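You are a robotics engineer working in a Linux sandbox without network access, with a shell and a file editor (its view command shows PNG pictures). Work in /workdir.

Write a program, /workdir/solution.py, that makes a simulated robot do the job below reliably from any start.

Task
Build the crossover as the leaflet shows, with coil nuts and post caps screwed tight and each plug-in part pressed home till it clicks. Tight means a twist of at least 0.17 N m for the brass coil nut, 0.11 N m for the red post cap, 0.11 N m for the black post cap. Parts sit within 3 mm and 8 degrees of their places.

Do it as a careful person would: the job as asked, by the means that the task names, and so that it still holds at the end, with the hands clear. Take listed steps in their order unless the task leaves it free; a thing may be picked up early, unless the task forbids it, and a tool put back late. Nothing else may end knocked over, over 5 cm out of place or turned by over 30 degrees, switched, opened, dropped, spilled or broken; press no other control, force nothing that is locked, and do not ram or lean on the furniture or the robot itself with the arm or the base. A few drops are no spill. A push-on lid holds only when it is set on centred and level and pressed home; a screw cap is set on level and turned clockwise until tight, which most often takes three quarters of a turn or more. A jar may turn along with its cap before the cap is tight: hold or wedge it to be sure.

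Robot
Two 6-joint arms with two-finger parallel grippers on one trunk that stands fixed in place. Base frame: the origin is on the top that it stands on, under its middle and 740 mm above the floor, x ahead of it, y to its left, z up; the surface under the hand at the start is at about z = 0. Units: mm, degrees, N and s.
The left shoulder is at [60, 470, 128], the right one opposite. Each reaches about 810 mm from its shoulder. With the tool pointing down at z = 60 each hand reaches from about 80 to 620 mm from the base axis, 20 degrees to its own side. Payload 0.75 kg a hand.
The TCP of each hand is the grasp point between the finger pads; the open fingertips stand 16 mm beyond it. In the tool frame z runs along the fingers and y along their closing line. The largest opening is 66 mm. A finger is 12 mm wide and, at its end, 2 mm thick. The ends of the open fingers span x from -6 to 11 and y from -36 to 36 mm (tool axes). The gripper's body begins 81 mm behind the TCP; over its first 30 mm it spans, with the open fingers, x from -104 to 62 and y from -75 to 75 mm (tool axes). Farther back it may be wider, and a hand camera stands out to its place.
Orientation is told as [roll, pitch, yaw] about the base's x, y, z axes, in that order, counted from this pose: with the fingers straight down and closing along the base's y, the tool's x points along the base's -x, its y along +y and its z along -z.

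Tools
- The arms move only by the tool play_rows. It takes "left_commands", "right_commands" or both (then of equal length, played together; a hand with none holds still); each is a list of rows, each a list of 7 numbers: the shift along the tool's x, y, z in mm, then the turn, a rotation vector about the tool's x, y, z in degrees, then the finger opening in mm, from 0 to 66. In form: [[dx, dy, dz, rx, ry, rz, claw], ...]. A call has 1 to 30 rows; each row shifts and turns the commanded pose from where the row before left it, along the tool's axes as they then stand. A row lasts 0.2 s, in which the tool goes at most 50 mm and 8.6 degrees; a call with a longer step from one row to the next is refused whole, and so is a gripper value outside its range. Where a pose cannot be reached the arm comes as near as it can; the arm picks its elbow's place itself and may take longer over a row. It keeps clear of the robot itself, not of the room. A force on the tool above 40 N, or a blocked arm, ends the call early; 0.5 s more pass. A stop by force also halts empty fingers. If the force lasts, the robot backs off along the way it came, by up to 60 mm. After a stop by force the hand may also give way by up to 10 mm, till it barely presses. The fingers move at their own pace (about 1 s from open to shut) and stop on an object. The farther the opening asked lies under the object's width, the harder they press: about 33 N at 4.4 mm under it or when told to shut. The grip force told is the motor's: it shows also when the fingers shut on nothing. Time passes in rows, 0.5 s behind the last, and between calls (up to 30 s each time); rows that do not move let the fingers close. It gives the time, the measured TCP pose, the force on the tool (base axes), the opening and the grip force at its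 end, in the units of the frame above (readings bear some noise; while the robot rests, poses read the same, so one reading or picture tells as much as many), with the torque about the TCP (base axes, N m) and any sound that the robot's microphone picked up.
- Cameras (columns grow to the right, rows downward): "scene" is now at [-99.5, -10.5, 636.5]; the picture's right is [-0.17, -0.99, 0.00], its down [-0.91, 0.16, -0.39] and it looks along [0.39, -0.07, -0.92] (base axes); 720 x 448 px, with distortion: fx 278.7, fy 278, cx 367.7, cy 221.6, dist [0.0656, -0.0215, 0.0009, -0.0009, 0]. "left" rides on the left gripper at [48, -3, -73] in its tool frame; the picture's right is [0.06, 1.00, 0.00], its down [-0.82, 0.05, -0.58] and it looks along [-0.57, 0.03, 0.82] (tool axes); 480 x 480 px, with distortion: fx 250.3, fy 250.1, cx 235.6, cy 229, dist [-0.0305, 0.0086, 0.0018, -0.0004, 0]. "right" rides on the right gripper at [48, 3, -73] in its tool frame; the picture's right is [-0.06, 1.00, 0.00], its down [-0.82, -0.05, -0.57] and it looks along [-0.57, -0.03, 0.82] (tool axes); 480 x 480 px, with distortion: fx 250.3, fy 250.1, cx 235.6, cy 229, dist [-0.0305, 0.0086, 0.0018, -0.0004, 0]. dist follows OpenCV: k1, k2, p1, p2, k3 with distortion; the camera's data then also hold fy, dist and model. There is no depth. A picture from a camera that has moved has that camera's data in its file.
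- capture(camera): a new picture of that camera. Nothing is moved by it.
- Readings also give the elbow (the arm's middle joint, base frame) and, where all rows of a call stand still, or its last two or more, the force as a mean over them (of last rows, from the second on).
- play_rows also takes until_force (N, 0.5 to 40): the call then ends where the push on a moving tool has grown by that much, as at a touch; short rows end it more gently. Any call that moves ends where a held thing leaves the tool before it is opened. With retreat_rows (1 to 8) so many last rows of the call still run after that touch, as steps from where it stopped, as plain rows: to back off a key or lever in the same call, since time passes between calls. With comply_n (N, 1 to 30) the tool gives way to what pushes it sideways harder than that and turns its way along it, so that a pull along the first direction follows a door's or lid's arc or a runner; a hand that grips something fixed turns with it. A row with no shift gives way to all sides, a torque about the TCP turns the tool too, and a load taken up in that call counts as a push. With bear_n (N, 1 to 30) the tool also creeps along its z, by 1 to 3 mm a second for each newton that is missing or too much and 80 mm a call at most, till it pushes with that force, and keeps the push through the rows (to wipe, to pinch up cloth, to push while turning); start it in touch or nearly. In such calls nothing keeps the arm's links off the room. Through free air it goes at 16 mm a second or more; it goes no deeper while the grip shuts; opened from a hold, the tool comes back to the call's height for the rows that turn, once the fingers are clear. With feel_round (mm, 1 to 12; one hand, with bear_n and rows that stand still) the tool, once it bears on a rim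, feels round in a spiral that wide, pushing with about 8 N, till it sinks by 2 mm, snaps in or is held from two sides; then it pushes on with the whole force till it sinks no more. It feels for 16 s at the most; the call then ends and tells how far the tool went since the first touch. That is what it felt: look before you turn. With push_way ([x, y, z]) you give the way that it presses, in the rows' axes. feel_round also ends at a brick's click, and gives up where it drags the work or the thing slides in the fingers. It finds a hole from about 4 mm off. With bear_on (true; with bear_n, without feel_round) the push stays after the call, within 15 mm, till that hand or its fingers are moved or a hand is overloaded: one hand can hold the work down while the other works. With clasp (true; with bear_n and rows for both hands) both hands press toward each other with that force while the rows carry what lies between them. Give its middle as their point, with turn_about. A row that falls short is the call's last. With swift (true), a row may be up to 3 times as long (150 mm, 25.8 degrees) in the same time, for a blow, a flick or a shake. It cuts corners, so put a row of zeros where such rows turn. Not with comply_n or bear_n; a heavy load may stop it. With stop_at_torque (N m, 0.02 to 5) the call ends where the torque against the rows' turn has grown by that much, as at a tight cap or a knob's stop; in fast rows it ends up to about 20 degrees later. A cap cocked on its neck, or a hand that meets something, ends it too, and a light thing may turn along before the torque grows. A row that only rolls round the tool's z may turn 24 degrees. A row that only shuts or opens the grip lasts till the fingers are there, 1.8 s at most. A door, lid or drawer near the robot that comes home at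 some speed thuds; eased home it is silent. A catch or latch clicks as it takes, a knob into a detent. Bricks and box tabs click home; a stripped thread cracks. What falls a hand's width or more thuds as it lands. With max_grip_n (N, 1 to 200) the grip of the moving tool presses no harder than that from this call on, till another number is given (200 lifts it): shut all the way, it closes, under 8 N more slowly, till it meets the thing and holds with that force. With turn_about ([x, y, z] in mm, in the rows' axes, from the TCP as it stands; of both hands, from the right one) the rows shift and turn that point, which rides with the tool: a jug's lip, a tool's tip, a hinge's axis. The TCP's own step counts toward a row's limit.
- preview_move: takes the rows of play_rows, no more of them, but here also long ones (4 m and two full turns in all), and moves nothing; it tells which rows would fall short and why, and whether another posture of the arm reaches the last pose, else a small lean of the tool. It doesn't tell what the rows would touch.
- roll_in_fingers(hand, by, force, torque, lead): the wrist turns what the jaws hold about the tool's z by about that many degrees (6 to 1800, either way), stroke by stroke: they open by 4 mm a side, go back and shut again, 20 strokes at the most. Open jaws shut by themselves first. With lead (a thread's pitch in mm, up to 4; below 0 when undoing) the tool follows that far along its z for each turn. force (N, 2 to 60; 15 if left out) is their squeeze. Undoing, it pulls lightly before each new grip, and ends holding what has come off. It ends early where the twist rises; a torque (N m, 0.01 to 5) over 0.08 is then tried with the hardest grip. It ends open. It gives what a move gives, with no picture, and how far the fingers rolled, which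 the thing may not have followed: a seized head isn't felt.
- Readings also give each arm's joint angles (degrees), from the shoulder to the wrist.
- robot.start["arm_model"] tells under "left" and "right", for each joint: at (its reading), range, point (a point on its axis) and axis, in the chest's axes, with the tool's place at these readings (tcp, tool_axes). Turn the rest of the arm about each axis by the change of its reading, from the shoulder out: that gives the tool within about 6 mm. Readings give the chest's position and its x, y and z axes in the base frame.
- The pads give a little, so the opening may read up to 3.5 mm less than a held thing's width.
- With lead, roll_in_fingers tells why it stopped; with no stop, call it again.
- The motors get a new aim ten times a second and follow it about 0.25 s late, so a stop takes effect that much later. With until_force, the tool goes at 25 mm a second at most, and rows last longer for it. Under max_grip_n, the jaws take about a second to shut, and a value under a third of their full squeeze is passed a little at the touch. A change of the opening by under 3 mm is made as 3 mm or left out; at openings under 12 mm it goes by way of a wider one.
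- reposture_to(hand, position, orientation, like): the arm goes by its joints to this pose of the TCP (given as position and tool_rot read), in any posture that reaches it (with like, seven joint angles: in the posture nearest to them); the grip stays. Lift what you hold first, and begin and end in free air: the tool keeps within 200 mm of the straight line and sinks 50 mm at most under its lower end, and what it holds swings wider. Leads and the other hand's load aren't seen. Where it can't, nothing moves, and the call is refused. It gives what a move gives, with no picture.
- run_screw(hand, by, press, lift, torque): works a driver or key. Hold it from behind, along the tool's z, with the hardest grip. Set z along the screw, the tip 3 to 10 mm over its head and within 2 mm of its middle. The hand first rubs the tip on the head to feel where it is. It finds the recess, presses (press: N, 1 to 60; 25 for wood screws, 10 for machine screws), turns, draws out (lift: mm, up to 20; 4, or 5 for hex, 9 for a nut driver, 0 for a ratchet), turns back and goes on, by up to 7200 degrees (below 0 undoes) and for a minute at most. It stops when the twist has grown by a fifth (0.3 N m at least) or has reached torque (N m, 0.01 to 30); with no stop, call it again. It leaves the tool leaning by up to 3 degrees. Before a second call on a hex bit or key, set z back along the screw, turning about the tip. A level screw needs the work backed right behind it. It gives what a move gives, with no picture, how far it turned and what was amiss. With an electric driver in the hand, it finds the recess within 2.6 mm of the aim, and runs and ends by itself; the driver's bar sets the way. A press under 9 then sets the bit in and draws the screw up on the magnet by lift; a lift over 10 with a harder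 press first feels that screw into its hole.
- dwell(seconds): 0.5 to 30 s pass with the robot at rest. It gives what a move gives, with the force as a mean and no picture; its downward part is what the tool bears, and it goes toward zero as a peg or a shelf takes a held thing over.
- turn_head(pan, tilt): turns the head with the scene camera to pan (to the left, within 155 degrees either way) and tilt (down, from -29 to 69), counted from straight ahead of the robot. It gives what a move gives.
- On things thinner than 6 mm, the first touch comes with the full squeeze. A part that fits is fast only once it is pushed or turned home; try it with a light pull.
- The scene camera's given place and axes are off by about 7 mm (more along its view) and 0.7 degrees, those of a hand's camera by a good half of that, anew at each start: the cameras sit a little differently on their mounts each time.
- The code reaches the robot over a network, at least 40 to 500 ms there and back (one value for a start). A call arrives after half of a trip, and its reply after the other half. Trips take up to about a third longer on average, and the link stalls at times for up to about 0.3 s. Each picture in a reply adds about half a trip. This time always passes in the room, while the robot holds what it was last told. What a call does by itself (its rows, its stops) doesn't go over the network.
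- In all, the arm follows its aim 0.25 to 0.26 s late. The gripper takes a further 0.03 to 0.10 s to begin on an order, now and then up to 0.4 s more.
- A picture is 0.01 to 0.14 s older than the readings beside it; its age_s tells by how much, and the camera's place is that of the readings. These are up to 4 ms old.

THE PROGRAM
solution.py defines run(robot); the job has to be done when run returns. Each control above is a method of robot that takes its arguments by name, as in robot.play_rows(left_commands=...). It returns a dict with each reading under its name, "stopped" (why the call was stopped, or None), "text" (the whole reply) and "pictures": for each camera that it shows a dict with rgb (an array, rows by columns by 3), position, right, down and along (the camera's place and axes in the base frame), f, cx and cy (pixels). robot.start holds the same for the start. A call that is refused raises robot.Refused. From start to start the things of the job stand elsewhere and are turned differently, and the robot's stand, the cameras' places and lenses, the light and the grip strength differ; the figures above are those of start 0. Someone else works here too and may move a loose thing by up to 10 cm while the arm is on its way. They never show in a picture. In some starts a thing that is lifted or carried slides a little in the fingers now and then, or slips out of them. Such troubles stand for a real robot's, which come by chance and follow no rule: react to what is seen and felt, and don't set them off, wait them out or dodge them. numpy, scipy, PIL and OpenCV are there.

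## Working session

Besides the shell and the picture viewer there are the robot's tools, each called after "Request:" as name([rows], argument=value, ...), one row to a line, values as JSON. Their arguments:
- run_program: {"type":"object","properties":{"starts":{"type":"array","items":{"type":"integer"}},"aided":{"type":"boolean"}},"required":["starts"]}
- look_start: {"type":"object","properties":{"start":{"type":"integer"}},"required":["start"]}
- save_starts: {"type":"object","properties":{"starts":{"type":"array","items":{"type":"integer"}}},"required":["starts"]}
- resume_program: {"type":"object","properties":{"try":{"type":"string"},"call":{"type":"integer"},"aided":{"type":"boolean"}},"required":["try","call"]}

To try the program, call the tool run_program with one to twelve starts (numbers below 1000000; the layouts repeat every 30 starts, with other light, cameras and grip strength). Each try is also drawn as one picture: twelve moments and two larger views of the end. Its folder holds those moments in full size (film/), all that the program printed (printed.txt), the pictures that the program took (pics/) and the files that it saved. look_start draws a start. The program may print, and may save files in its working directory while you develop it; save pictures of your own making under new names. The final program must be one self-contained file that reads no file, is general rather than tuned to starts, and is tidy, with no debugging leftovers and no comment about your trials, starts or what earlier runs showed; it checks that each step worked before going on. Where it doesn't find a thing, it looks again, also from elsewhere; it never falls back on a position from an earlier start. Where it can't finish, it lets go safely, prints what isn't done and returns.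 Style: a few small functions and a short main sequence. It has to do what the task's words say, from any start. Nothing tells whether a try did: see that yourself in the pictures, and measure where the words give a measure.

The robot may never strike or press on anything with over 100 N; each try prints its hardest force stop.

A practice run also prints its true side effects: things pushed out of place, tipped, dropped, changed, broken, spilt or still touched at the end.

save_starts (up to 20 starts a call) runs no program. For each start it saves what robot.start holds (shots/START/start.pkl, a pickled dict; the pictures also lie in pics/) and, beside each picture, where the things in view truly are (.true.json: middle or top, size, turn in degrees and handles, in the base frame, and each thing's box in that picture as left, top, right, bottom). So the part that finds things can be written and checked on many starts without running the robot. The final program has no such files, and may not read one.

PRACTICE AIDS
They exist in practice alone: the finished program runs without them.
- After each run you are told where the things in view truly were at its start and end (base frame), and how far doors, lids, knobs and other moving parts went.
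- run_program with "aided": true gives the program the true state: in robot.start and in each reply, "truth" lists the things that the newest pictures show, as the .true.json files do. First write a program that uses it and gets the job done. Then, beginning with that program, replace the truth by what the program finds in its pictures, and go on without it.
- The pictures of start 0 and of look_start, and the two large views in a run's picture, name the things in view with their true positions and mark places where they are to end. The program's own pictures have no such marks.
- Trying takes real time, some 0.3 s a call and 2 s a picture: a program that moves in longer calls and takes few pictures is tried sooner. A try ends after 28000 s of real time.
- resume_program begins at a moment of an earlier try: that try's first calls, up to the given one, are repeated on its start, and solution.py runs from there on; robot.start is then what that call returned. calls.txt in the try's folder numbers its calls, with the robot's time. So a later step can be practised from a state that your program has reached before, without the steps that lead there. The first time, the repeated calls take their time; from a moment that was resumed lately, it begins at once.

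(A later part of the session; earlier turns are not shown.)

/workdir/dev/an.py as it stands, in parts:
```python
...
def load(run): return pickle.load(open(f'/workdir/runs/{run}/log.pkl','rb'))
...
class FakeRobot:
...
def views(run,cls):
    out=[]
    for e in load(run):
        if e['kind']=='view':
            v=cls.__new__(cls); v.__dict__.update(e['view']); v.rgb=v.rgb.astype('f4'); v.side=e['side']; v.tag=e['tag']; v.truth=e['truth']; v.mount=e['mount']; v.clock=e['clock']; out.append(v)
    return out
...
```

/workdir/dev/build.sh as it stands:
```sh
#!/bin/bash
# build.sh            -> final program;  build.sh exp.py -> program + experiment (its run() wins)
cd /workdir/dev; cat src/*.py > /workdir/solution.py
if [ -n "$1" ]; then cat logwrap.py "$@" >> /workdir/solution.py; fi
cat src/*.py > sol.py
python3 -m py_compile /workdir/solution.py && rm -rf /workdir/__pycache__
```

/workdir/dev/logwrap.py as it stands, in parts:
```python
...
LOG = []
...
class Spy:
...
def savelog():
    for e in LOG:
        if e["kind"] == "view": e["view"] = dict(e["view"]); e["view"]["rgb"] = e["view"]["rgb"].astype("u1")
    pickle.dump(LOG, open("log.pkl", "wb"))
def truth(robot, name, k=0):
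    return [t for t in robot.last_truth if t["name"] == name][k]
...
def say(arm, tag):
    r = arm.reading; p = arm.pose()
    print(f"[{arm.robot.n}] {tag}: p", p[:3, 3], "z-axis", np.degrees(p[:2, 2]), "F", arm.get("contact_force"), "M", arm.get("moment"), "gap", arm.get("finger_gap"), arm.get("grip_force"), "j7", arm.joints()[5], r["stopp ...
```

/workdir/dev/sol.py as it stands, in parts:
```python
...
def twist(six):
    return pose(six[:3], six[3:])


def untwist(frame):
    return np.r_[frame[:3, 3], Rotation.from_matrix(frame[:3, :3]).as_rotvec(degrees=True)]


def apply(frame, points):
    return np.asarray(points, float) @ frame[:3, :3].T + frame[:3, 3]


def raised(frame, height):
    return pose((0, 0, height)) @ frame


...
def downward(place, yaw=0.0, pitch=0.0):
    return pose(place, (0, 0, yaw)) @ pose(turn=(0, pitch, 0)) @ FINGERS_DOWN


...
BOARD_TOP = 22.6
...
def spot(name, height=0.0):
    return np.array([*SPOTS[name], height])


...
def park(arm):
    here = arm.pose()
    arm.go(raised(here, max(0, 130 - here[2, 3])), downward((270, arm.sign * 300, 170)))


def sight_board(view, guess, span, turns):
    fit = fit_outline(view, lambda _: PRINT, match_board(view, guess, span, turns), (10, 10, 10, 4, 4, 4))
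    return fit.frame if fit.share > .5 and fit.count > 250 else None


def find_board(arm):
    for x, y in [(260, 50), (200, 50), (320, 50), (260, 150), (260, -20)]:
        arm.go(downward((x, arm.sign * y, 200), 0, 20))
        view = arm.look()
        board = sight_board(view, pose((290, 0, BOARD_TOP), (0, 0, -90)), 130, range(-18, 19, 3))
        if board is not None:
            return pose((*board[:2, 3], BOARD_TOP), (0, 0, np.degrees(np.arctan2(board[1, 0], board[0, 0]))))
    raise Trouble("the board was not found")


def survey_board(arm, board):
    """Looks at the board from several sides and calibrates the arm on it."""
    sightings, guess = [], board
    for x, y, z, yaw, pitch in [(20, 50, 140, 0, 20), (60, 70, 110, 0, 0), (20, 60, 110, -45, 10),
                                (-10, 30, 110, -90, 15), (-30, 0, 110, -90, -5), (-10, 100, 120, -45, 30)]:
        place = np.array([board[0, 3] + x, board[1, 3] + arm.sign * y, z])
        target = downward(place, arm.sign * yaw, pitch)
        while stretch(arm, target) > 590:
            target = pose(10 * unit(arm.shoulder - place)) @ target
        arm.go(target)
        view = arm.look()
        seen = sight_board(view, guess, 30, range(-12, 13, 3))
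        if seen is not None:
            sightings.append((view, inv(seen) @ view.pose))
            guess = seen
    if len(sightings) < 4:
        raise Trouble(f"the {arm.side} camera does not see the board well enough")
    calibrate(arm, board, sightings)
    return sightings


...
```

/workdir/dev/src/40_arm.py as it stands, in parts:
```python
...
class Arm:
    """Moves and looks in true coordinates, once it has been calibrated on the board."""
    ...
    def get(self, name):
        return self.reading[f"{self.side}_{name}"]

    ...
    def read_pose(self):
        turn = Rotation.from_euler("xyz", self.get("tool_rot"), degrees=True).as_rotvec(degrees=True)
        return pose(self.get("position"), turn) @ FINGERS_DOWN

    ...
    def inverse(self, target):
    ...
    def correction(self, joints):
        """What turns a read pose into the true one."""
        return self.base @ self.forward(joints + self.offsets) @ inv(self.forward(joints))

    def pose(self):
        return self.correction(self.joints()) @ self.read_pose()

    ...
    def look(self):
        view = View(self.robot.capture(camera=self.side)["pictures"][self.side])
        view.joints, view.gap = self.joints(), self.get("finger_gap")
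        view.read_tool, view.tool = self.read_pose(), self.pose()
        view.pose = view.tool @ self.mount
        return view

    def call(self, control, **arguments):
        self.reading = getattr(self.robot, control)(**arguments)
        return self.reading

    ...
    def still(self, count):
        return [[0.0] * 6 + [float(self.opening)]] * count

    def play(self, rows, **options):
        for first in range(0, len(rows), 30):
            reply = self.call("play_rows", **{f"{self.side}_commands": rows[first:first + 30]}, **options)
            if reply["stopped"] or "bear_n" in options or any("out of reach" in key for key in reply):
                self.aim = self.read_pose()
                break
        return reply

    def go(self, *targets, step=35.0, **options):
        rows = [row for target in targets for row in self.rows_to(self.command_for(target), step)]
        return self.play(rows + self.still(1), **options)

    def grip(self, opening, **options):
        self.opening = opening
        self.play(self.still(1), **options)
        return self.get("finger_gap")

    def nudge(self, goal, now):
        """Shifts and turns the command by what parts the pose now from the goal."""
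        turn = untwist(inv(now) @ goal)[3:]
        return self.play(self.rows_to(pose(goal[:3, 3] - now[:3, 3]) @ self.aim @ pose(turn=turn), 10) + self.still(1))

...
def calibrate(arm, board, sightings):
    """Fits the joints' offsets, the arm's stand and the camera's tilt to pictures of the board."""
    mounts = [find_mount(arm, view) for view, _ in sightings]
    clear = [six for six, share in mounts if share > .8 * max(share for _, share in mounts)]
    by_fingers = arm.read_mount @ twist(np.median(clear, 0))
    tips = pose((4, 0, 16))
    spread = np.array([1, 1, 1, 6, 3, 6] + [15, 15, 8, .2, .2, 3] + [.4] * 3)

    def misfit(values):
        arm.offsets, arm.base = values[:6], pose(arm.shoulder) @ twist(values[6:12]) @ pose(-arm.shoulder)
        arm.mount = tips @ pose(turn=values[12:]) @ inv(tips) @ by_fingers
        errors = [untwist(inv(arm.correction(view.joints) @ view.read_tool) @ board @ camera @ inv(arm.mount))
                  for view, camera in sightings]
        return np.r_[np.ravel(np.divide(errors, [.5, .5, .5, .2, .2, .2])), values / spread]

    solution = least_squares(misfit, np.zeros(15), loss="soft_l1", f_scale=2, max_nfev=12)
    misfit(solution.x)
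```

View /workdir/start0/pics/000_scene.png

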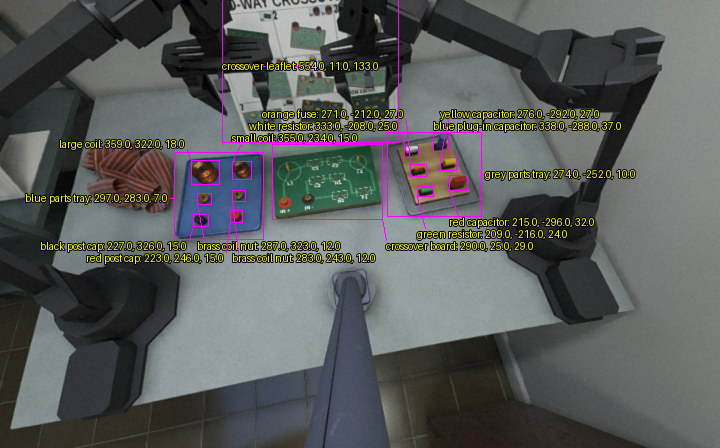

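```bash
cd /workdir; ls pics | tail -30; ls runs; python3 -c "
import pickle,json
s=pickle.load(open('shots/3/start.pkl','rb'))
print(s.keys())
import glob
for f in glob.glob('shots/3/**/*scene*.true.json',recursive=True):
    for t in json.load(open(f)) if isinstance(json.load(open(f)),list) else json.load(open(f))['things']: print(t)
"; nproc; free -g
```

```text
a.png
b.png
m0.png
m1.png
002_start1
004_start0
005_start0
005_start3
005_start5
006_start0
007_start3
007_start5
008_start3
008_start5
dict_keys(['stopped', 'text', 'clock', 'left_position', 'left_tool_rot', 'left_contact_force', 'left_moment', 'left_finger_gap', 'left_grip_force', 'left_joint angles', 'left_elbow', 'right_position', 'right_tool_rot', 'right_contact_force', 'right_moment', 'right_finger_gap', 'right_grip_force', 'right_joint angles', 'right_elbow', 'chest position', 'chest axes', 'pictures', 'arm_model'])
{'name': 'large coil', 'centre': [324.0, 270.0, 18.0], 'size': [54.0, 54.0, 26.0], 'yaw': -96.0, 'tilt': 0, 'foot_top_z': [5.0, 31.0], 'box': [122, 316, 170, 359]}
{'name': 'small coil', 'centre': [316.0, 183.0, 15.0], 'size': [40.0, 40.0, 20.0], 'yaw': -96.0, 'tilt': 0, 'foot_top_z': [5.0, 25.0], 'box': [191, 294, 222, 324]}
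{'name': 'brass coil nut', 'centre': [253.0, 275.0, 12.0], 'size': [25.0, 24.0, 13.0], 'yaw': -96.0, 'tilt': 0, 'foot_top_z': [5.0, 18.0], 'box': [165, 356, 188, 377]}
{'name': 'brass coil nut', 'centre': [245.0, 196.0, 12.0], 'size': [25.0, 24.0, 13.0], 'yaw': -96.0, 'tilt': 0, 'foot_top_z': [5.0, 18.0], 'box': [222, 327, 242, 345]}
{'name': 'blue plug-in capacitor', 'centre': [302.0, -316.0, 37.0], 'size': [34.0, 21.0, 59.0], 'yaw': -87.0, 'tilt': 0, 'foot_top_z': [7.0, 66.0], 'box': [408, 169, 423, 197]}
{'name': 'red capacitor', 'centre': [178.0, -322.0, 32.0], 'size': [34.0, 16.0, 50.0], 'yaw': -87.0, 'tilt': 0, 'foot_top_z': [7.0, 57.0], 'box': [464, 189, 481, 214]}
{'name': 'yellow capacitor', 'centre': [240.0, -319.0, 27.0], 'size': [34.0, 17.0, 40.0], 'yaw': -87.0, 'tilt': 0, 'foot_top_z': [7.0, 47.0], 'box': [435, 185, 451, 205]}
{'name': 'white resistor', 'centre': [298.0, -236.0, 25.0], 'size': [34.0, 16.0, 35.0], 'yaw': -87.0, 'tilt': 0, 'foot_top_z': [7.0, 42.0], 'box': [385, 193, 402, 211]}
{'name': 'green resistor', 'centre': [174.0, -242.0, 24.0], 'size': [34.0, 16.0, 35.0], 'yaw': -87.0, 'tilt': 0, 'foot_top_z': [7.0, 42.0], 'box': [443, 212, 460, 230]}
{'name': 'orange fuse', 'centre': [236.0, -239.0, 27.0], 'size': [34.0, 16.0, 39.0], 'yaw': -87.0, 'tilt': 0, 'foot_top_z': [7.0, 46.0], 'box': [413, 201, 430, 221]}
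{'name': 'red post cap', 'centre': [185.0, 202.0, 15.0], 'size': [22.0, 21.0, 20.0], 'yaw': -96.0, 'tilt': 0, 'foot_top_z': [5.0, 25.0], 'box': [249, 344, 268, 367]}
{'name': 'black post cap', 'centre': [193.0, 281.0, 15.0], 'size': [22.0, 21.0, 20.0], 'yaw': -96.0, 'tilt': 0, 'foot_top_z': [5.0, 25.0], 'box': [192, 376, 213, 401]}
{'name': 'crossover board', 'centre': [240.0, -25.0, 29.0], 'size': [260.0, 170.0, 57.0], 'yaw': -90.0, 'tilt': 0, 'foot_top_z': [0.0, 57.0], 'box': [245, 217, 433, 335]}
{'name': 'blue parts tray', 'centre': [261.0, 234.0, 7.0], 'size': [190.0, 220.0, 13.0], 'yaw': -96.0, 'tilt': 0, 'foot_top_z': [0.0, 13.0], 'box': [111, 284, 308, 440]}
{'name': 'crossover leaflet', 'centre': [509.0, -77.0, 133.0], 'size': [420.0, 193.0, 265.0], 'yaw': -91.0, 'tilt': 0, 'foot_top_z': [0.0, 265.0], 'box': [126, 50, 364, 278]}
{'name': 'grey parts tray', 'centre': [238.0, -279.0, 10.0], 'size': [190.0, 220.0, 19.0], 'yaw': -87.0, 'tilt': 0, 'foot_top_z': [0.0, 19.0], 'box': [359, 182, 499, 254]}
2
               total        used        free      shared  buff/cache   available
Mem:               3           0           2           0           0           3
Swap:              0           0           0
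```

```bash
cd /workdir/dev; python3 - <<'E'
import re
s=open('src/40_arm.py').read()
old=s[s.index("    spread = np.array([1, 1, 1, 6, 3, 6]"):]
new='''    spread = np.array([.1, .4, .4, 6, 3, 6] + [20, 20, 8, .2, .2, 6] + [.4] * 3)

    def misfit(scaled):
        values = scaled * spread
        arm.offsets, arm.base = values[:6], pose(arm.shoulder) @ twist(values[6:12]) @ pose(-arm.shoulder)
        arm.mount = tips @ pose(turn=values[12:]) @ inv(tips) @ by_fingers
        errors = [untwist(inv(arm.correction(view.joints) @ view.read_tool) @ board @ camera @ inv(arm.mount))
                  for view, camera in sightings]
        return np.r_[np.ravel(np.divide(errors, [.5, .5, .5, .2, .2, .2])), scaled]

    solution = least_squares(misfit, np.zeros(15), method="lm", max_nfev=120)
    return np.sqrt(np.mean(np.square(misfit(solution.x))))


'''
open('src/40_arm.py','w').write(s.replace(old,new))
s=open('src/50_setup.py').read()
s=s.replace("return pose((*board[:2, 3], BOARD_TOP), (0, 0, np.degrees(np.arctan2(board[1, 0], board[0, 0]))))","return pose((*board[:2, 3], BOARD_TOP), (0, 0, -90))")
s=s.replace("seen = sight_board(view, guess, 30, range(-12, 13, 3))","seen = sight_board(view, guess, 30, range(-15, 16, 3))")
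open('src/50_setup.py','w').write(s)
E
./build.sh; cat > c1.py <<'E'
from sol import *; from an import *; import time
np.set_printoptions(precision=2, suppress=True, linewidth=200)
for run,n in (('008_start3',3),('008_start5',5)):
    V=views(run,View); w=[e for e in load(run) if e['kind']=='world'][0]
    board=pose(w['board'][:3,3],(0,0,-90))
    for side in('left','right'):
        vs=[v for v in V if v.side==side and v.tag==''][-6:]
        a=Arm(FakeRobot(n),side); S=[]; g=w['board']
        for v in vs:
            s=sight_board(v,g,30,range(-15,16,3))
            if s is not None: S.append((v,inv(s)@v.pose)); g=s
        t=time.time(); r=calibrate(a,board,S); print(side,len(S),r,a.offsets,untwist(a.base),untwist(inv(a.read_mount)@a.mount),time.time()-t)
        print(np.array([untwist(inv(a.correction(v.joints)@v.read_tool)@board@c@inv(a.mount)) for v,c in S]).std(0))
E
python3 c1.py
```

```text
left 6 0.3372498372915377 [ 0.    0.04 -0.19 -4.83  0.13 -0.07] [-24.81 -10.2   -1.39   0.05  -0.04  -1.55] [ 2.12 -0.92 -5.52 -0.24 -0.1  -0.1 ] 0.4270038604736328
[0.12 0.2  0.13 0.06 0.06 0.07]
right 6 0.3745071213577027 [ 0.   -0.03 -0.04 -0.96 -2.51 -7.73] [-21.31  -7.52  -0.41  -0.03  -0.04   0.36] [-2.77 -0.6   4.46 -0.14 -0.13 -0.28] 0.4678816795349121
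[0.11 0.12 0.22 0.07 0.07 0.04]
left 6 0.46189100074193357 [-0.    0.01 -0.05  1.19  0.31 -0.83] [ 7.06 -3.52 -0.53  0.08 -0.08  0.44] [ 3.99  0.73  0.76 -0.17  0.33  0.33] 0.38851380348205566
[0.15 0.22 0.3  0.13 0.13 0.08]
right 6 0.4115789532628059 [ 0.    0.28  0.12 -2.91  1.51 -1.31] [ 1.6  -1.98  0.27 -0.14 -0.06  0.75] [-3.19  0.69  0.31 -0.17 -0.07  0.32] 0.42873311042785645
[0.23 0.15 0.27 0.04 0.11 0.04]
```

```bash
cd /workdir/dev; cat > xcommon.py <<'E'
def setup(robot, sides=('left','right')):
    global BOARD, TOWORLD, THINGS
    arms=L,R=Arm(robot,'left'),Arm(robot,'right')
    park(R); BOARD=find_board(L)
    tb=np.array(truth(robot,'crossover board')['centre']); tb[2]=BOARD_TOP
    TOWORLD=BOARD@inv(pose(tb,(0,0,-90)))
    for a in arms:
        if a.side in sides:
            S=survey_board(a,BOARD); print(a.side,len(S),a.offsets,untwist(a.base))
        park(a)
    THINGS=list(robot.start['truth'])
    LOG.append(dict(kind='world',toworld=TOWORLD,things=THINGS,board=BOARD))
    return arms
def where(robot,name,near=None):
    c=[t for t in robot.last_truth if t['name']==name] or [t for t in THINGS if t['name']==name]
    if near is not None: c.sort(key=lambda t:norm(apply(TOWORLD,t['centre'])[:2]-near[:2]))
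    return c[0]
def cen(t): return apply(TOWORLD,t['centre'])
def tell(arm,name,near=None,tag=''):
    arm.look(tag or name); t=where(arm.robot,name,near)
    print('     truth',name,cen(t),'tilt',t['tilt'],'yaw',t['yaw'],t['foot_top_z'],'in tool',apply(inv(arm.pose()),cen(t)), {k:v for k,v in t.items() if k not in('name','centre','size','yaw','tilt','foot_top_z','box')})
def vsettle(arm,goal,tag,within=(.6,.6,1.0),tries=8):
    out=[]
    for _ in range(tries):
        now=arm.pose(); e=goal[:3,3]-now[:3,3]; out.append(str(np.round(e,1)))
        if (abs(e)<within).all(): break
        arm.nudge(goal,now)
    print('   settle',tag,' '.join(out),'rot',untwist(inv(arm.pose())@goal)[3:])
def down_to(arm,goal,tag,above=25):
    arm.go(raised(goal,above)); vsettle(arm,raised(goal,above),tag+' above',(.7,.7,9),5)
    now=arm.pose(); arm.nudge(raised(goal,3),now); vsettle(arm,goal,tag)
E
cat > e5.py <<'E'
def run(robot):
  robot=Spy(robot)
  try:
    L,R=setup(robot,('left',))
    t=where(robot,'large coil'); c=cen(t)
    g=downward((c[0],c[1],27)); L.go(raised(g,70)); down_to(L,g,'coil',30); tell(L,'large coil')
    L.grip(0); say(L,'gripped'); tell(L,'large coil')
    L.go(raised(g,90)); say(L,'lifted'); tell(L,'large coil')
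    s=apply(BOARD,spot('L1')); print('L1',s)
    g=downward((s[0],s[1],BOARD_TOP+22+34.5+4)); L.go(raised(g,35)); down_to(L,g,'over stud',15); tell(L,'large coil')
    L.play(L.still(10),bear_n=8); say(L,'bear'); tell(L,'large coil')
    L.play(L.still(10),bear_n=8); say(L,'bear'); tell(L,'large coil')
    L.grip(66); say(L,'open'); L.go(raised(L.pose(),60)); tell(L,'large coil')
    t=where(robot,'brass coil nut',c); c=cen(t)
    g=downward((c[0],c[1],23.5)); L.opening=45; L.go(raised(g,90)); down_to(L,g,'nut',30); tell(L,'brass coil nut',c)
    L.grip(0); say(L,'gripped'); tell(L,'brass coil nut',c)
    L.go(raised(g,90)); say(L,'lifted'); tell(L,'brass coil nut',c)
    g=downward((s[0],s[1],BOARD_TOP+18.5+34.5+4)); L.go(raised(g,35)); down_to(L,g,'over stud',15); tell(L,'brass coil nut',s)
    L.play(L.still(10),bear_n=5); say(L,'bear'); tell(L,'brass coil nut',s)
    for k in range(3):
        L.call('roll_in_fingers',hand='left',by=360,force=20,torque=.2,lead=1.0); say(L,'roll'); tell(L,'brass coil nut',s)
    L.aim=L.read_pose(); L.opening=45; L.go(raised(L.pose(),60)); tell(L,'brass coil nut',s)
  finally: savelog()
E
./build.sh xcommon.py e5.py
```

```text
(no output)
```

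Request:
run_program(starts=[3], aided=true)

```text
start 3: the program ran to its end; ended at 81 s after 79 calls; force stops 0; side effects: none; picture: runs/009_start3/film.png
truly, at the start (base frame, mm): large coil middle [324.0, 270.0, 18.0], turned -96.0 degrees; small coil middle [316.0, 183.0, 15.0], turned -96.0 degrees; brass coil nut middle [253.0, 275.0, 12.0], turned -96.0 degrees; brass coil nut middle [245.0, 196.0, 12.0], turned -96.0 degrees; blue plug-in capacitor middle [302.0, -316.0, 37.0], turned -87.0 degrees; red capacitor middle [178.0, -322.0, 32.0], turned -87.0 degrees; yellow capacitor middle [240.0, -319.0, 27.0], turned -87.0 degrees; white resistor middle [298.0, -236.0, 25.0], turned -87.0 degrees; green resistor middle [174.0, -242.0, 24.0], turned -87.0 degrees; orange fuse middle [236.0, -239.0, 27.0], turned -87.0 degrees; red post cap middle [185.0, 202.0, 15.0], turned -96.0 degrees; black post cap middle [193.0, 281.0, 15.0], turned -96.0 degrees; crossover board middle [240.0, -25.0, 29.0], turned -90.0 degrees; blue parts tray middle [261.0, 234.0, 7.0], turned -96.0 degrees; crossover leaflet middle [509.0, -77.0, 133.0], turned -91.0 degrees; grey parts tray middle [238.0, -279.0, 10.0], turned -87.0 degrees
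truly, at the end (base frame, mm): large coil middle [276.0, 63.0, 35.0], turned -96.0 degrees; small coil middle [316.0, 183.0, 15.0], turned -96.0 degrees; brass coil nut middle [276.0, 220.0, 12.0], turned -94.0 degrees; brass coil nut middle [245.0, 196.0, 12.0], turned -96.0 degrees; blue plug-in capacitor middle [302.0, -316.0, 37.0], turned -87.0 degrees; red capacitor middle [178.0, -322.0, 32.0], turned -87.0 degrees; yellow capacitor middle [240.0, -319.0, 27.0], turned -87.0 degrees; white resistor middle [298.0, -236.0, 25.0], turned -87.0 degrees; green resistor middle [174.0, -242.0, 24.0], turned -87.0 degrees; orange fuse middle [236.0, -239.0, 27.0], turned -87.0 degrees; red post cap middle [185.0, 201.0, 15.0], turned -96.0 degrees; black post cap middle [193.0, 281.0, 15.0], turned -96.0 degrees; crossover board middle [240.0, -25.0, 29.0], turned -90.0 degrees; grey parts tray middle [238.0, -279.0, 10.0], turned -87.0 degrees; blue parts tray middle [261.0, 234.0, 7.0], turned -96.0 degrees; crossover leaflet middle [509.0, -77.0, 133.0], turned -91.0 degrees
6 -1.   1.3] [-0.1 -0.1  0.1] rot [ 0.11 -0.1   0.07]
   settle nut [-2.6  4.  -7.7] [0.3 1.2 0.1] [ 0.2 -0.4  0.5] rot [ 0.14 -0.05  0.12]
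     truth brass coil nut [265.79 212.28  12.  ] tilt 0 yaw -94.0 [5.0, 18.0] in tool [-23.1  -55.5   10.82] {}
[53] gripped: p [242.18 268.29  21.98] z-axis [-0.08  0.26] F [-1.5, 1.1, -0.1] M [-0.08, -0.04, 0.01] gap 0.0 24.5 j7 44.1 None 
     truth brass coil nut [265.79 212.28  12.  ] tilt 0 yaw -94.0 [5.0, 18.0] in tool [-24.   -55.89   9.7 ] {}
[55] lifted: p [240.25 268.1  104.58] z-axis [-0.98  0.57] F [0.0, -0.7, -2.7] M [-0.03, -0.1, -0.03] gap 0.0 24.4 j7 44.4 None 
     truth brass coil nut [265.79 212.28  12.  ] tilt 0 yaw -94.0 [5.0, 18.0] in tool [-27.08 -56.75  91.57] {}
   settle over stud above [ 0.3  0.8 -3.2] [ 1.2 -0.8  3.4] [ 0.5 -1.   2.8] [-0.7 -0.4  1.6] [-1.4  0.3  1.7] rot [-0.05 -0.01  0.04]
   settle over stud [-0.1  0.1 -7.6] [ 0.4  1.  -5. ] [0.8 0.7 0.4] [0.8 0.6 0.5] [ 0.2 -0.4  0.8] rot [ 0.02 -0.06  0.05]
     truth brass coil nut [234.79 188.28  12.  ] tilt 0 yaw -96.0 [5.0, 18.0] in tool [ 30.66 132.66  66.87] {}
[70] bear: p [265.24  56.58  73.72] z-axis [-0.09  0.  ] F [-2.7, 1.1, 3.1] M [-0.07, -0.04, 0.02] gap 0.0 24.4 j7 61.5 None 
     truth brass coil nut [234.79 188.28  12.  ] tilt 0 yaw -96.0 [5.0, 18.0] in tool [ 30.43 131.69  61.77] {}
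[72] roll: p [265.28  56.6   73.72] z-axis [-0.08  0.01] F [-0.7, 1.3, 1.2] M [-0.05, -0.07, 0.03] gap 0.0 24.3 j7 61.5 the jaws are shut, and hold nothing fingers rolled: 0.0 | strokes: 0 | stopped: the jaws are shut, and hold nothing
     truth brass coil nut [234.79 188.28  12.  ] tilt 0 yaw -96.0 [5.0, 18.0] in tool [ 30.46 131.66  61.77] {}
[74] roll: p [265.28  56.6   73.72] z-axis [-0.08  0.11] F [-1.8, 1.3, 1.4] M [-0.04, -0.03, 0.03] gap 0.0 24.0 j7 61.5 the jaws are shut, and hold nothing fingers rolled: 0.0 | strokes: 0 | stopped: the jaws are shut, and hold nothing
     truth brass coil nut [234.79 188.28  12.  ] tilt 0 yaw -96.0 [5.0, 18.0] in tool [ 30.46 131.56  62.  ] {}
[76] roll: p [265.32  56.56  73.72] z-axis [-0.09  0.1 ] F [-3.0, 1.7, 2.1] M [-0.06, -0.04, -0.02] gap 0.0 24.6 j7 61.5 the jaws are shut, and hold nothing fingers rolled: 0.0 | strokes: 0 | stopped: the jaws are shut, and hold nothing
     truth brass coil nut [234.79 188.28  12.  ] tilt 0 yaw -96.0 [5.0, 18.0] in tool [ 30.52 131.59  62.01] {}
     truth brass coil nut [234.79 188.28  12.  ] tilt 0 yaw -96.0 [5.0, 18.0] in tool [ 28.33 126.85 109.15] {}
```

```bash
cd /workdir; head -c 4000 runs/009_start3/printed.txt; ls runs/009_start3
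```

```text
left 6 [ 0.    0.06 -0.24 -4.84  0.13 -0.04] [-24.93 -10.02  -1.13   0.04   0.02  -1.57]
   settle coil above [-1.9  1.4 -6.2] [-0.6  0.2 -0.4] rot [-0.28  0.07 -0.12]
   settle coil [ 0.4  0.4 -2. ] [ 0.4  0.4 -0.4] rot [-0.02 -0.3  -0.2 ]
     truth large coil [313.79 262.28  18.  ] tilt 0 yaw -96.0 [5.0, 31.0] in tool [-0.48  0.39  9.41] {}
[24] gripped: p [313.45 261.71  26.35] z-axis [-0.1   0.06] F [-0.2, 2.1, 9.7] M [-0.03, 0.19, -0.02] gap 53.4 33.0 j7 36.3 None 
     truth large coil [313.79 261.28  18.  ] tilt 0 yaw -96.0 [5.0, 31.0] in tool [-0.35 -0.44  8.34] {}
[26] lifted: p [310.14 262.97 107.92] z-axis [-1.4   0.54] F [-0.4, 0.2, -4.3] M [-0.08, -0.06, 0.0] gap 53.4 33.3 j7 36.3 None 
     truth large coil [310.79 263.28 100.  ] tilt 1 yaw -96.0 [86.0, 113.0] in tool [-0.84  0.24  7.91] {}
L1 [265.79  55.28  22.6 ]
   settle over stud above [-0.4  0.1 -5.9] rot [-0.64  0.43  0.25]
   settle over stud [-0.6  0.8 -3.2] [ 0.2 -1.1  0.6] [ 0.9 -0.5  0.8] [ 0.4 -0.7  1.9] [ 0.2 -0.2  0.9] rot [ 0.32 -0.14  0.1 ]
     truth large coil [265.79  55.28  73.  ] tilt 0 yaw -95.0 [60.0, 86.0] in tool [-0.26 -0.23  9.19] {}
[36] bear: p [266.36  53.91  77.09] z-axis [-0.05 -0.  ] F [-1.9, 2.2, 2.6] M [0.07, 0.04, 0.0] gap 53.4 32.9 j7 61.7 None 
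     truth large coil [266.79  54.28  68.  ] tilt 0 yaw -95.0 [55.0, 81.0] in tool [-0.44  0.37  9.09] {}
[38] bear: p [266.37  54.01  76.99] z-axis [-0.05 -0.  ] F [-1.1, 3.4, 5.9] M [0.12, 0.03, 0.0] gap 53.4 33.2 j7 61.7 None 
     truth large coil [266.79  54.28  68.  ] tilt 0 yaw -95.0 [55.0, 81.0] in tool [-0.43  0.27  8.99] {}
[40] open: p [265.97  53.49  76.91] z-axis [-0.05 -0.01] F [0.4, 2.0, 0.5] M [0.04, 0.03, 0.02] gap 65.9 0.0 j7 61.8 None 
     truth large coil [265.79  55.28  35.  ] tilt 0 yaw -96.0 [22.0, 48.0] in tool [-1.75 -1.39 83.86] {}
   settle nut above [ 0.4  3.3 -0.7] [ 0.5 -1.4  1.7] [ 0.4 -1.4  1.6] [ 0.6 -1.   1.3] [-0.1 -0.1  0.1] rot [ 0.11 -0.1   0.07]
   settle nut [-2.6  4.  -7.7] [0.3 1.2 0.1] [ 0.2 -0.4  0.5] rot [ 0.14 -0.05  0.12]
     truth brass coil nut [265.79 212.28  12.  ] tilt 0 yaw -94.0 [5.0, 18.0] in tool [-23.1  -55.5   10.82] {}
[53] gripped: p [242.18 268.29  21.98] z-axis [-0.08  0.26] F [-1.5, 1.1, -0.1] M [-0.08, -0.04, 0.01] gap 0.0 24.5 j7 44.1 None 
     truth brass coil nut [265.79 212.28  12.  ] tilt 0 yaw -94.0 [5.0, 18.0] in tool [-24.   -55.89   9.7 ] {}
[55] lifted: p [240.25 268.1  104.58] z-axis [-0.98  0.57] F [0.0, -0.7, -2.7] M [-0.03, -0.1, -0.03] gap 0.0 24.4 j7 44.4 None 
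     truth brass coil nut [265.79 212.28  12.  ] tilt 0 yaw -94.0 [5.0, 18.0] in tool [-27.08 -56.75  91.57] {}
   settle over stud above [ 0.3  0.8 -3.2] [ 1.2 -0.8  3.4] [ 0.5 -1.   2.8] [-0.7 -0.4  1.6] [-1.4  0.3  1.7] rot [-0.05 -0.01  0.04]
   settle over stud [-0.1  0.1 -7.6] [ 0.4  1.  -5. ] [0.8 0.7 0.4] [0.8 0.6 0.5] [ 0.2 -0.4  0.8] rot [ 0.02 -0.06  0.05]
     truth brass coil nut [234.79 188.28  12.  ] tilt 0 yaw -96.0 [5.0, 18.0] in tool [ 30.66 132.66  66.87] {}
[70] bear: p [265.24  56.58  73.72] z-axis [-0.09  0.  ] F [-2.7, 1.1, 3.1] M [-0.07, -0.04, 0.02] gap 0.0 24.4 j7 61.5 None 
     truth brass coil nut [234.79 188.28  12.  ] tilt 0 yaw -96.0 [5.0, 18.0] in tool [ 30.43 131.69  61.77] {}
[72] roll: p [265.28  56.6   73.72] z-axis [-0.08  0.01] F [-0.7, 1.3, 1.2] M [-0.05, -0.07, 0.03] gap 0.0 24.3 j7 61.5 the jaws are shut, and hold nothing fingers rolled: 0.0 | strokes: 0 | stopped: the jaws are shut, and hold nothing
     truth brass coil nut [234.79 188.28  12.  ] tilt 0 yaw -96.0 [5.0, 18.0] in tool [ 30.46 131.66  61.77] {}
[74] roll: p [265.28  56.6   73.72] z-axis [-0.08  0.11] F [-1.8, 1.3, 1.4] M [-0.04, -0.03, 0.03] gap 0.0 24.0 j7 61.5 the jaws are shut, and hold nothing fingers rolled: 0.0 | strokes: 0 | stopped: the jaws are shut, and hold nothing
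     truth brass coil nut [234.79 188.28  12.  ] tilt 0 yaw -96.0 [5.0, 18.0] in tool [ 30.46 131.56  62.  ] {}
[76] roll: p [265.32  56.56  73.72] z-axis [-0.09  0calls.txt
film
film.png
log.pkl
pics
printed.txt
solution.py
```

```bash
cd /workdir/dev; cat >> xcommon.py <<'E'
def fetch(arm,name,near,z,opening,yaw=0):
    c=cen(where(arm.robot,name,near)); arm.opening=opening
    for k in range(4):
        g=downward((c[0],c[1],z),yaw); arm.go(raised(g,80)); arm.look(name); n=cen(where(arm.robot,name,c))
        if norm(n-c)>2: c=n; print('moved',n); continue
        down_to(arm,g,name,30); arm.look(name); n=cen(where(arm.robot,name,c))
        if norm(n-c)>2: c=n; print('moved',n); continue
        break
    arm.grip(0); say(arm,'gripped'); arm.go(raised(g,90)); tell(arm,name,c)
_play=Arm.play
def play_logged(self,rows,**o):
    r=_play(self,rows,**o); LOG[-1]['aim']=self.aim.copy(); LOG[-1]['side']=self.side; LOG[-1]['pose']=self.pose(); return r
Arm.play=play_logged
E
cat > e5.py <<'E'
def run(robot):
  robot=Spy(robot)
  try:
    L,R=setup(robot,('left',))
    fetch(L,'large coil',None,27,66)
    s=apply(BOARD,spot('L1')); print('L1',s)
    g=downward((s[0]+2,s[1]+1.5,BOARD_TOP+22+34.5+4)); L.go(raised(g,35)); down_to(L,g,'over stud',15); tell(L,'large coil')
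    L.play(L.still(10),bear_n=8,feel_round=4); say(L,'bear'); tell(L,'large coil')
    L.grip(66); say(L,'open'); L.go(raised(L.pose(),60)); tell(L,'large coil')
    fetch(L,'brass coil nut',s+(0,300,0),23.5,45)
    g=downward((s[0],s[1],BOARD_TOP+18.5+34.5+4)); L.go(raised(g,35)); down_to(L,g,'over stud',15); tell(L,'brass coil nut',s)
    L.play(L.still(10),bear_n=5,feel_round=3); say(L,'bear'); tell(L,'brass coil nut',s)
    for k in range(3):
        L.call('roll_in_fingers',hand='left',by=360,force=20,torque=.2,lead=1.0); say(L,'roll'); tell(L,'brass coil nut',s)
    L.aim=L.read_pose(); L.opening=45; L.go(raised(L.pose(),60)); tell(L,'brass coil nut',s)
  finally: savelog()
E
./build.sh xcommon.py e5.py
```

```text
(no output)
```

Request:
run_program(starts=[3], aided=true)

```text
start 3: the program ran to its end; ended at 203 s after 89 calls; force stops 0; side effects: none; picture: runs/010_start3/film.png
truly, at the start (base frame, mm): large coil middle [324.0, 270.0, 18.0], turned -96.0 degrees; small coil middle [316.0, 183.0, 15.0], turned -96.0 degrees; brass coil nut middle [253.0, 275.0, 12.0], turned -96.0 degrees; brass coil nut middle [245.0, 196.0, 12.0], turned -96.0 degrees; blue plug-in capacitor middle [302.0, -316.0, 37.0], turned -87.0 degrees; red capacitor middle [178.0, -322.0, 32.0], turned -87.0 degrees; yellow capacitor middle [240.0, -319.0, 27.0], turned -87.0 degrees; white resistor middle [298.0, -236.0, 25.0], turned -87.0 degrees; green resistor middle [174.0, -242.0, 24.0], turned -87.0 degrees; orange fuse middle [236.0, -239.0, 27.0], turned -87.0 degrees; red post cap middle [185.0, 202.0, 15.0], turned -96.0 degrees; black post cap middle [193.0, 281.0, 15.0], turned -96.0 degrees; crossover board middle [240.0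, -25.0, 29.0], turned -90.0 degrees; blue parts tray middle [261.0, 234.0, 7.0], turned -96.0 degrees; crossover leaflet middle [509.0, -77.0, 133.0], turned -91.0 degrees; grey parts tray middle [238.0, -279.0, 10.0], turned -87.0 degrees
truly, at the end (base frame, mm): large coil middle [271.0, 66.0, 35.0], turned 105.0 degrees; small coil middle [316.0, 183.0, 15.0], turned -96.0 degrees; brass coil nut middle [271.0, 66.0, 59.0], turned 41.0 degrees; brass coil nut middle [245.0, 196.0, 12.0], turned -96.0 degrees; blue plug-in capacitor middle [302.0, -316.0, 37.0], turned -87.0 degrees; red capacitor middle [178.0, -322.0, 32.0], turned -87.0 degrees; yellow capacitor middle [240.0, -319.0, 27.0], turned -87.0 degrees; white resistor middle [298.0, -236.0, 25.0], turned -87.0 degrees; green resistor middle [174.0, -242.0, 24.0], turned -87.0 degrees; orange fuse middle [236.0, -239.0, 27.0], turned -87.0 degrees; red post cap middle [185.0, 202.0, 15.0], turned -96.0 degrees; black post cap middle [193.0, 281.0, 15.0], turned -96.0 degrees; crossover board middle [237.0, -23.0, 29.0], turned -89.0 degrees; grey parts tray middle [238.0, -279.0, 10.0], turned -87.0 degrees; blue parts tray middle [261.0, 234.0, 7.0], turned -96.0 degrees; crossover leaflet middle [509.0, -77.0, 133.0], turned -91.0 degrees
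 M [-0.18, -0.24, 0.06] gap 53.0 31.6 j7 63.4 None the left tool went since the first touch: [-2.8, 2.2, -1.9]
     truth large coil [262.99  56.35  35.  ] tilt 0 yaw -99.0 [22.0, 48.0] in tool [ 1.3  -0.93  6.65] {}
[50] open: p [257.31  54.33  39.18] z-axis [ 1.11 -0.16] F [-0.5, 3.1, 2.3] M [0.0, -0.08, -0.04] gap 65.9 0.2 j7 62.8 None 
     truth large coil [262.99  56.35  35.  ] tilt 0 yaw -99.0 [22.0, 48.0] in tool [-14.46   1.85  42.37] {}
   settle brass coil nut above [4.5 5.4 1.5] [0.8 1.  1.8] [ 1.  -0.9  3.1] [ 0.4 -0.7  2.1] rot [ 0.4  -0.09  0.08]
   settle brass coil nut [ -0.5   2.2 -10.6] [ 0.6  0.7 -0.3] [ 0.2 -0.3  0.7] rot [-0.23 -0.03  0.06]
[63] gripped: p [242.78 267.9   22.46] z-axis [-0.15 -0.14] F [-0.2, -0.3, 5.0] M [0.02, 0.0, 0.0] gap 23.8 33.4 j7 43.9 None 
     truth brass coil nut [234.99 266.35  91.  ] tilt 3 yaw -96.0 [84.0, 98.0] in tool [ 0.63 -0.08 10.74] {}
   settle over stud above [7.7 4.9 1.7] [2.3 1.2 2.4] [-0.2  0.3  2.3] rot [ 0.25 -0.27  0.28]
   settle over stud [-0.4 -0.3 -5. ] [-1.9 -1.  -2.2] [ 0.2 -1.1  1.3] [ 0.4 -1.4  1.3] [ 0.7 -0.1  1.2] [0.6 0.3 1. ] [0.7 0.4 0.9] [0.7 0.5 0.7] rot [ 0.02 -0.13  0.18]
     truth brass coil nut [264.99  55.35  68.  ] tilt 0 yaw -96.0 [61.0, 74.0] in tool [ 1.47 -0.06 11.02] {}
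[80] bear: p [264.42  50.86  74.79] z-axis [ 0.84 -1.4 ] F [0.5, -1.6, 10.8] M [0.08, -0.04, 0.0] gap 23.8 33.2 j7 61.6 None the left tool went since the first touch: [-2.8, -2.2, -0.1]
     truth brass coil nut [263.99  50.35  64.  ] tilt 1 yaw -97.0 [57.0, 70.0] in tool [ 0.59 -0.25 10.79] {}
[82] roll: p [259.74  59.19  70.33] z-axis [0.16 0.11] F [2.1, -2.9, -0.4] M [-0.03, -0.03, -0.04] gap 37.1 0.1 j7 -117.1 None fingers rolled: 360.0 | strokes: 3
     truth brass coil nut [263.99  56.35  60.  ] tilt 0 yaw -107.0 [54.0, 67.0] in tool [ 4.18  2.92 10.34] {}
[84] roll: p [263.97  57.78  61.33] z-axis [ 0.36 -0.26] F [-2.0, 1.7, 0.1] M [-0.09, 0.04, 0.02] gap 56.9 0.1 j7 -26.5 None fingers rolled: 360.0 | strokes: 3
     truth brass coil nut [261.99  57.35  60.  ] tilt 0 yaw 44.0 [53.0, 66.0] in tool [-0.37 -2.    1.32] {}
[86] roll: p [263.12  59.54  58.4 ] z-axis [ 0.58 -0.14] F [1.2, -2.0, 0.2] M [0.06, 0.01, -0.02] gap 65.5 0.0 j7 -25.1 None fingers rolled: 360.0 | strokes: 4
     truth brass coil nut [261.99  57.35  60.  ] tilt 0 yaw 44.0 [53.0, 66.0] in tool [-2.14 -1.22 -1.61] {}
     truth brass coil nut [260.99  58.35  59.  ] tilt 0 yaw 41.0 [53.0, 66.0] in tool [-4.16 -0.71 49.28] {}
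```

```bash
cd /workdir; head -c 2200 runs/010_start3/printed.txt; echo; sed -n 40,90p runs/010_start3/calls.txt | cut -c1-150
```

```text
left 6 [ 0.    0.08 -0.19 -4.81  0.08 -0.09] [-24.64 -10.14  -0.97   0.06  -0.03  -1.5 ]
   settle large coil above [-1.6  1.2 -6. ] [-0.3  0.3 -0.7] rot [-0.29  0.41 -0.01]
   settle large coil [ 0.3  0.7 -2.7] [0.2 1.  0.1] [0.5 0.5 1.8] [ 0.9 -0.4  2. ] [ 1.  -2.   2.1] [ 1.6 -1.4  1.9] [ 1.1 -1.   1.5] [-0.3  0.5  1.2] rot [-0.04  0.04  0.1 ]
[32] gripped: p [314.61 261.75  26.27] z-axis [ 0.13 -0.03] F [-0.6, -0.8, -0.1] M [0.01, -0.04, -0.02] gap 53.4 33.3 j7 36.1 None 
     truth large coil [310.99 263.35 100.  ] tilt 1 yaw -96.0 [86.0, 114.0] in tool [-0.06 -0.84  8.07] {}
L1 [265.99  55.35  22.6 ]
   settle over stud above [-1.9  0.2 -5.5] [-0.2 -0.2 -0.1] rot [-0.    0.12  0.03]
   settle over stud [ 0.5  0.  -3.4] [1.  0.8 0.8] [0.8 0.4 1.1] [ 0.4 -0.1  1.3] [ 0.1 -0.4  1.5] [-0.4 -0.5  1.6] [-0.4 -0.6  1.7] [-0.7 -0.2  1.9] rot [0.23 0.28 0.3 ]
     truth large coil [266.99  57.35  73.  ] tilt 0 yaw -95.0 [59.0, 86.0] in tool [1.69 0.15 8.16] {}
[48] bear: p [264.06  57.3   41.69] z-axis [ 1.93 -0.15] F [2.7, 6.1, 5.0] M [-0.18, -0.24, 0.06] gap 53.0 31.6 j7 63.4 None the left tool went since the first touch: [-2.8, 2.2, -1.9]
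     truth large coil [262.99  56.35  35.  ] tilt 0 yaw -99.0 [22.0, 48.0] in tool [ 1.3  -0.93  6.65] {}
[50] open: p [257.31  54.33  39.18] z-axis [ 1.11 -0.16] F [-0.5, 3.1, 2.3] M [0.0, -0.08, -0.04] gap 65.9 0.2 j7 62.8 None 
     truth large coil [262.99  56.35  35.  ] tilt 0 yaw -99.0 [22.0, 48.0] in tool [-14.46   1.85  42.37] {}
   settle brass coil nut above [4.5 5.4 1.5] [0.8 1.  1.8] [ 1.  -0.9  3.1] [ 0.4 -0.7  2.1] rot [ 0.4  -0.09  0.08]
   settle brass coil nut [ -0.5   2.2 -10.6] [ 0.6  0.7 -0.3] [ 0.2 -0.3  0.7] rot [-0.23 -0.03  0.06]
[63] gripped: p [242.78 267.9   22.46] z-axis [-0.15 -0.14] F [-0.2, -0.3, 5.0] M [0.02, 0.0, 0.0] gap 23.8 33.4 j7 43.9 None 
     truth brass coil nut [234.99 266.35  91.  ] tilt 3 yaw -96.0 [84.0, 98.0] in tool [ 0.63 -0.08 10.74] {}
   settle over stud above [7.7 4.9 1.7] [2.3 1.2 2.4] [-0.2  0.3  2.3] rot [ 0.25 -0.27  0.28]
   settle over stud [-0.4 -0.3 -5. ] [-1.9 -1.  -2.2] [ 0.2 -1.1  1.3] [ 0.4 -1.4  1.3] [ 0.7 -0.1  1.2] [0.6 0.3 1. ] [0.7 0.4 0.9] [0.7 0.5 0.7] rot 
40 43.0 s play_rows
41 44.0 s play_rows
42 45.0 s play_rows
43 45.9 s play_rows
44 46.9 s play_rows
45 47.8 s play_rows
46 48.8 s play_rows
47 48.9 s capture
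48 69.1 s play_rows
49 69.1 s capture
50 70.1 s play_rows
51 71.3 s play_rows
52 71.3 s capture
53 73.3 s play_rows
54 73.4 s capture
55 74.6 s play_rows
56 75.5 s play_rows
57 76.5 s play_rows
58 77.5 s play_rows
59 78.8 s play_rows
60 80.0 s play_rows
61 81.0 s play_rows
62 81.0 s capture
63 82.2 s play_rows
64 83.6 s play_rows
65 83.6 s capture
66 85.6 s play_rows
67 86.6 s play_rows
68 87.5 s play_rows
69 88.5 s play_rows
70 89.5 s play_rows
71 90.5 s play_rows
72 91.4 s play_rows
73 92.4 s play_rows
74 93.3 s play_rows
75 94.3 s play_rows
76 95.3 s play_rows
77 96.2 s play_rows
78 97.2 s play_rows
79 97.2 s capture
80 115.3 s play_rows
81 115.4 s capture
82 134.6 s roll_in_fingers
83 134.6 s capture
84 174.2 s roll_in_fingers
85 174.2 s capture
86 201.8 s roll_in_fingers
87 201.9 s capture
88 202.9 s play_rows
89 203.0 s capture
```

View /workdir/runs/010_start3/film.png

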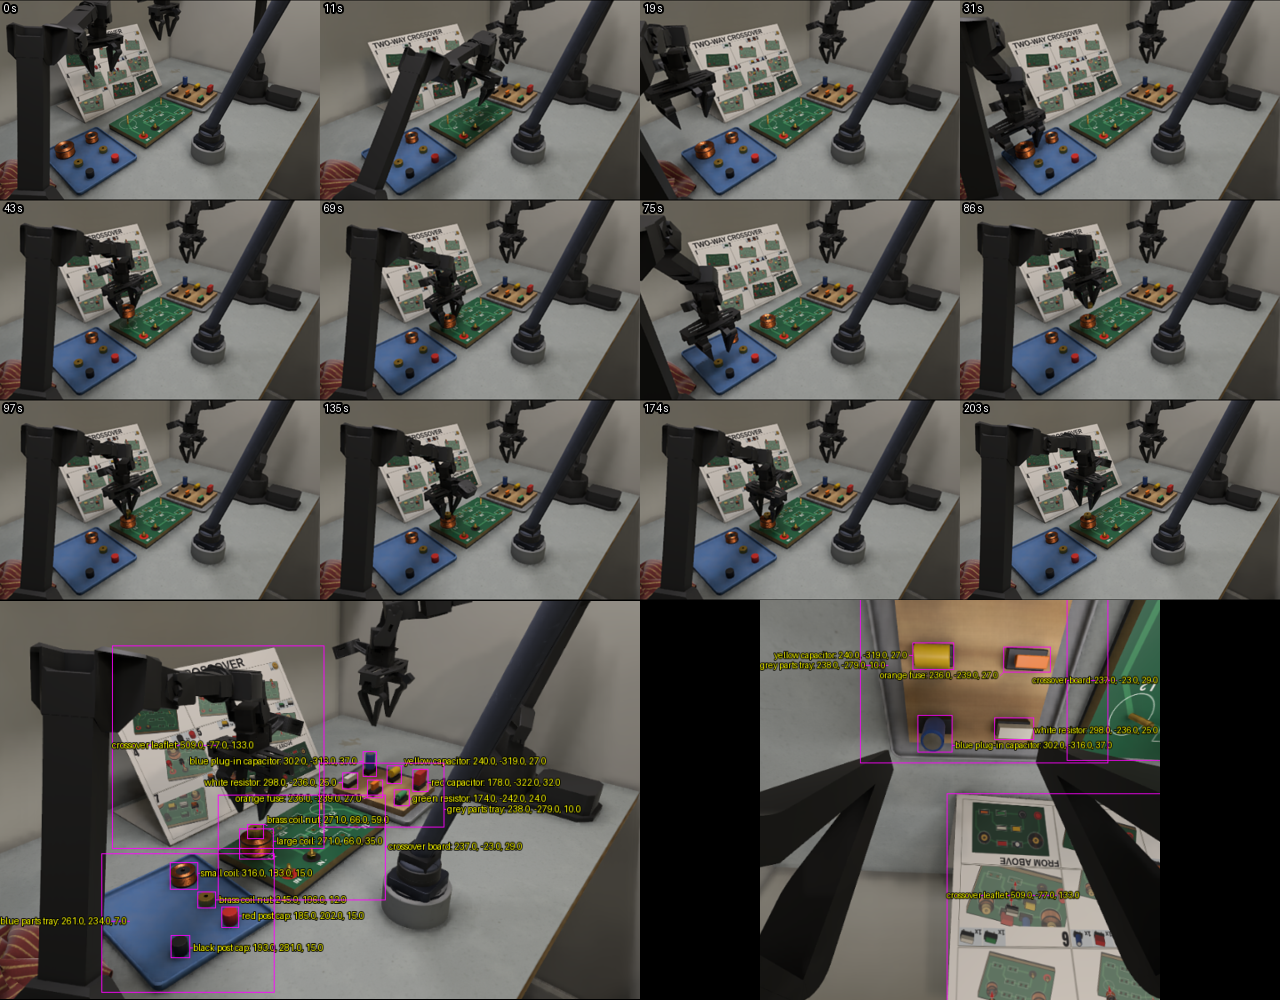

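```bash
cd /workdir/dev
cat > e6.py <<'E'
def run(robot):
  robot=Spy(robot)
  try:
    L,R=Arm(robot,'left'),Arm(robot,'right'); park(R)
    g=downward((280,60,130)); L.go(raised(g,40)); 
    def watch(tag,n=8):
        out=[]
        for k in range(n):
            q=L.inverse(L.read_pose())-L.inverse(L.aim)
            print(tag,'%.1f'%L.reading['clock'],L.read_pose()[:3,3]-L.aim[:3,3],q,L.get('contact_force'))
            L.call('dwell',seconds=[.5,.5,1,1,2,4,8,8][k])
    L.go(g); watch('down')
    L.go(raised(g,30)); watch('up')
    for d in [(20,0,0),(-20,0,0),(0,20,0),(0,-20,0)]:
        L.go(pose(d)@L.aim); watch(str(d),6)
    for d in [(0,1,0),(0,1,0),(0,1,0),(0,1,0),(1,0,0),(1,0,0),(1,0,0),(0,0,-2),(0,0,-2),(0,0,-2),(0,0,-2)]:
        L.go(pose(d)@L.aim); watch(str(d),3)
  finally: savelog()
E
./build.sh xcommon.py e6.py
```

```text
(no output)
```

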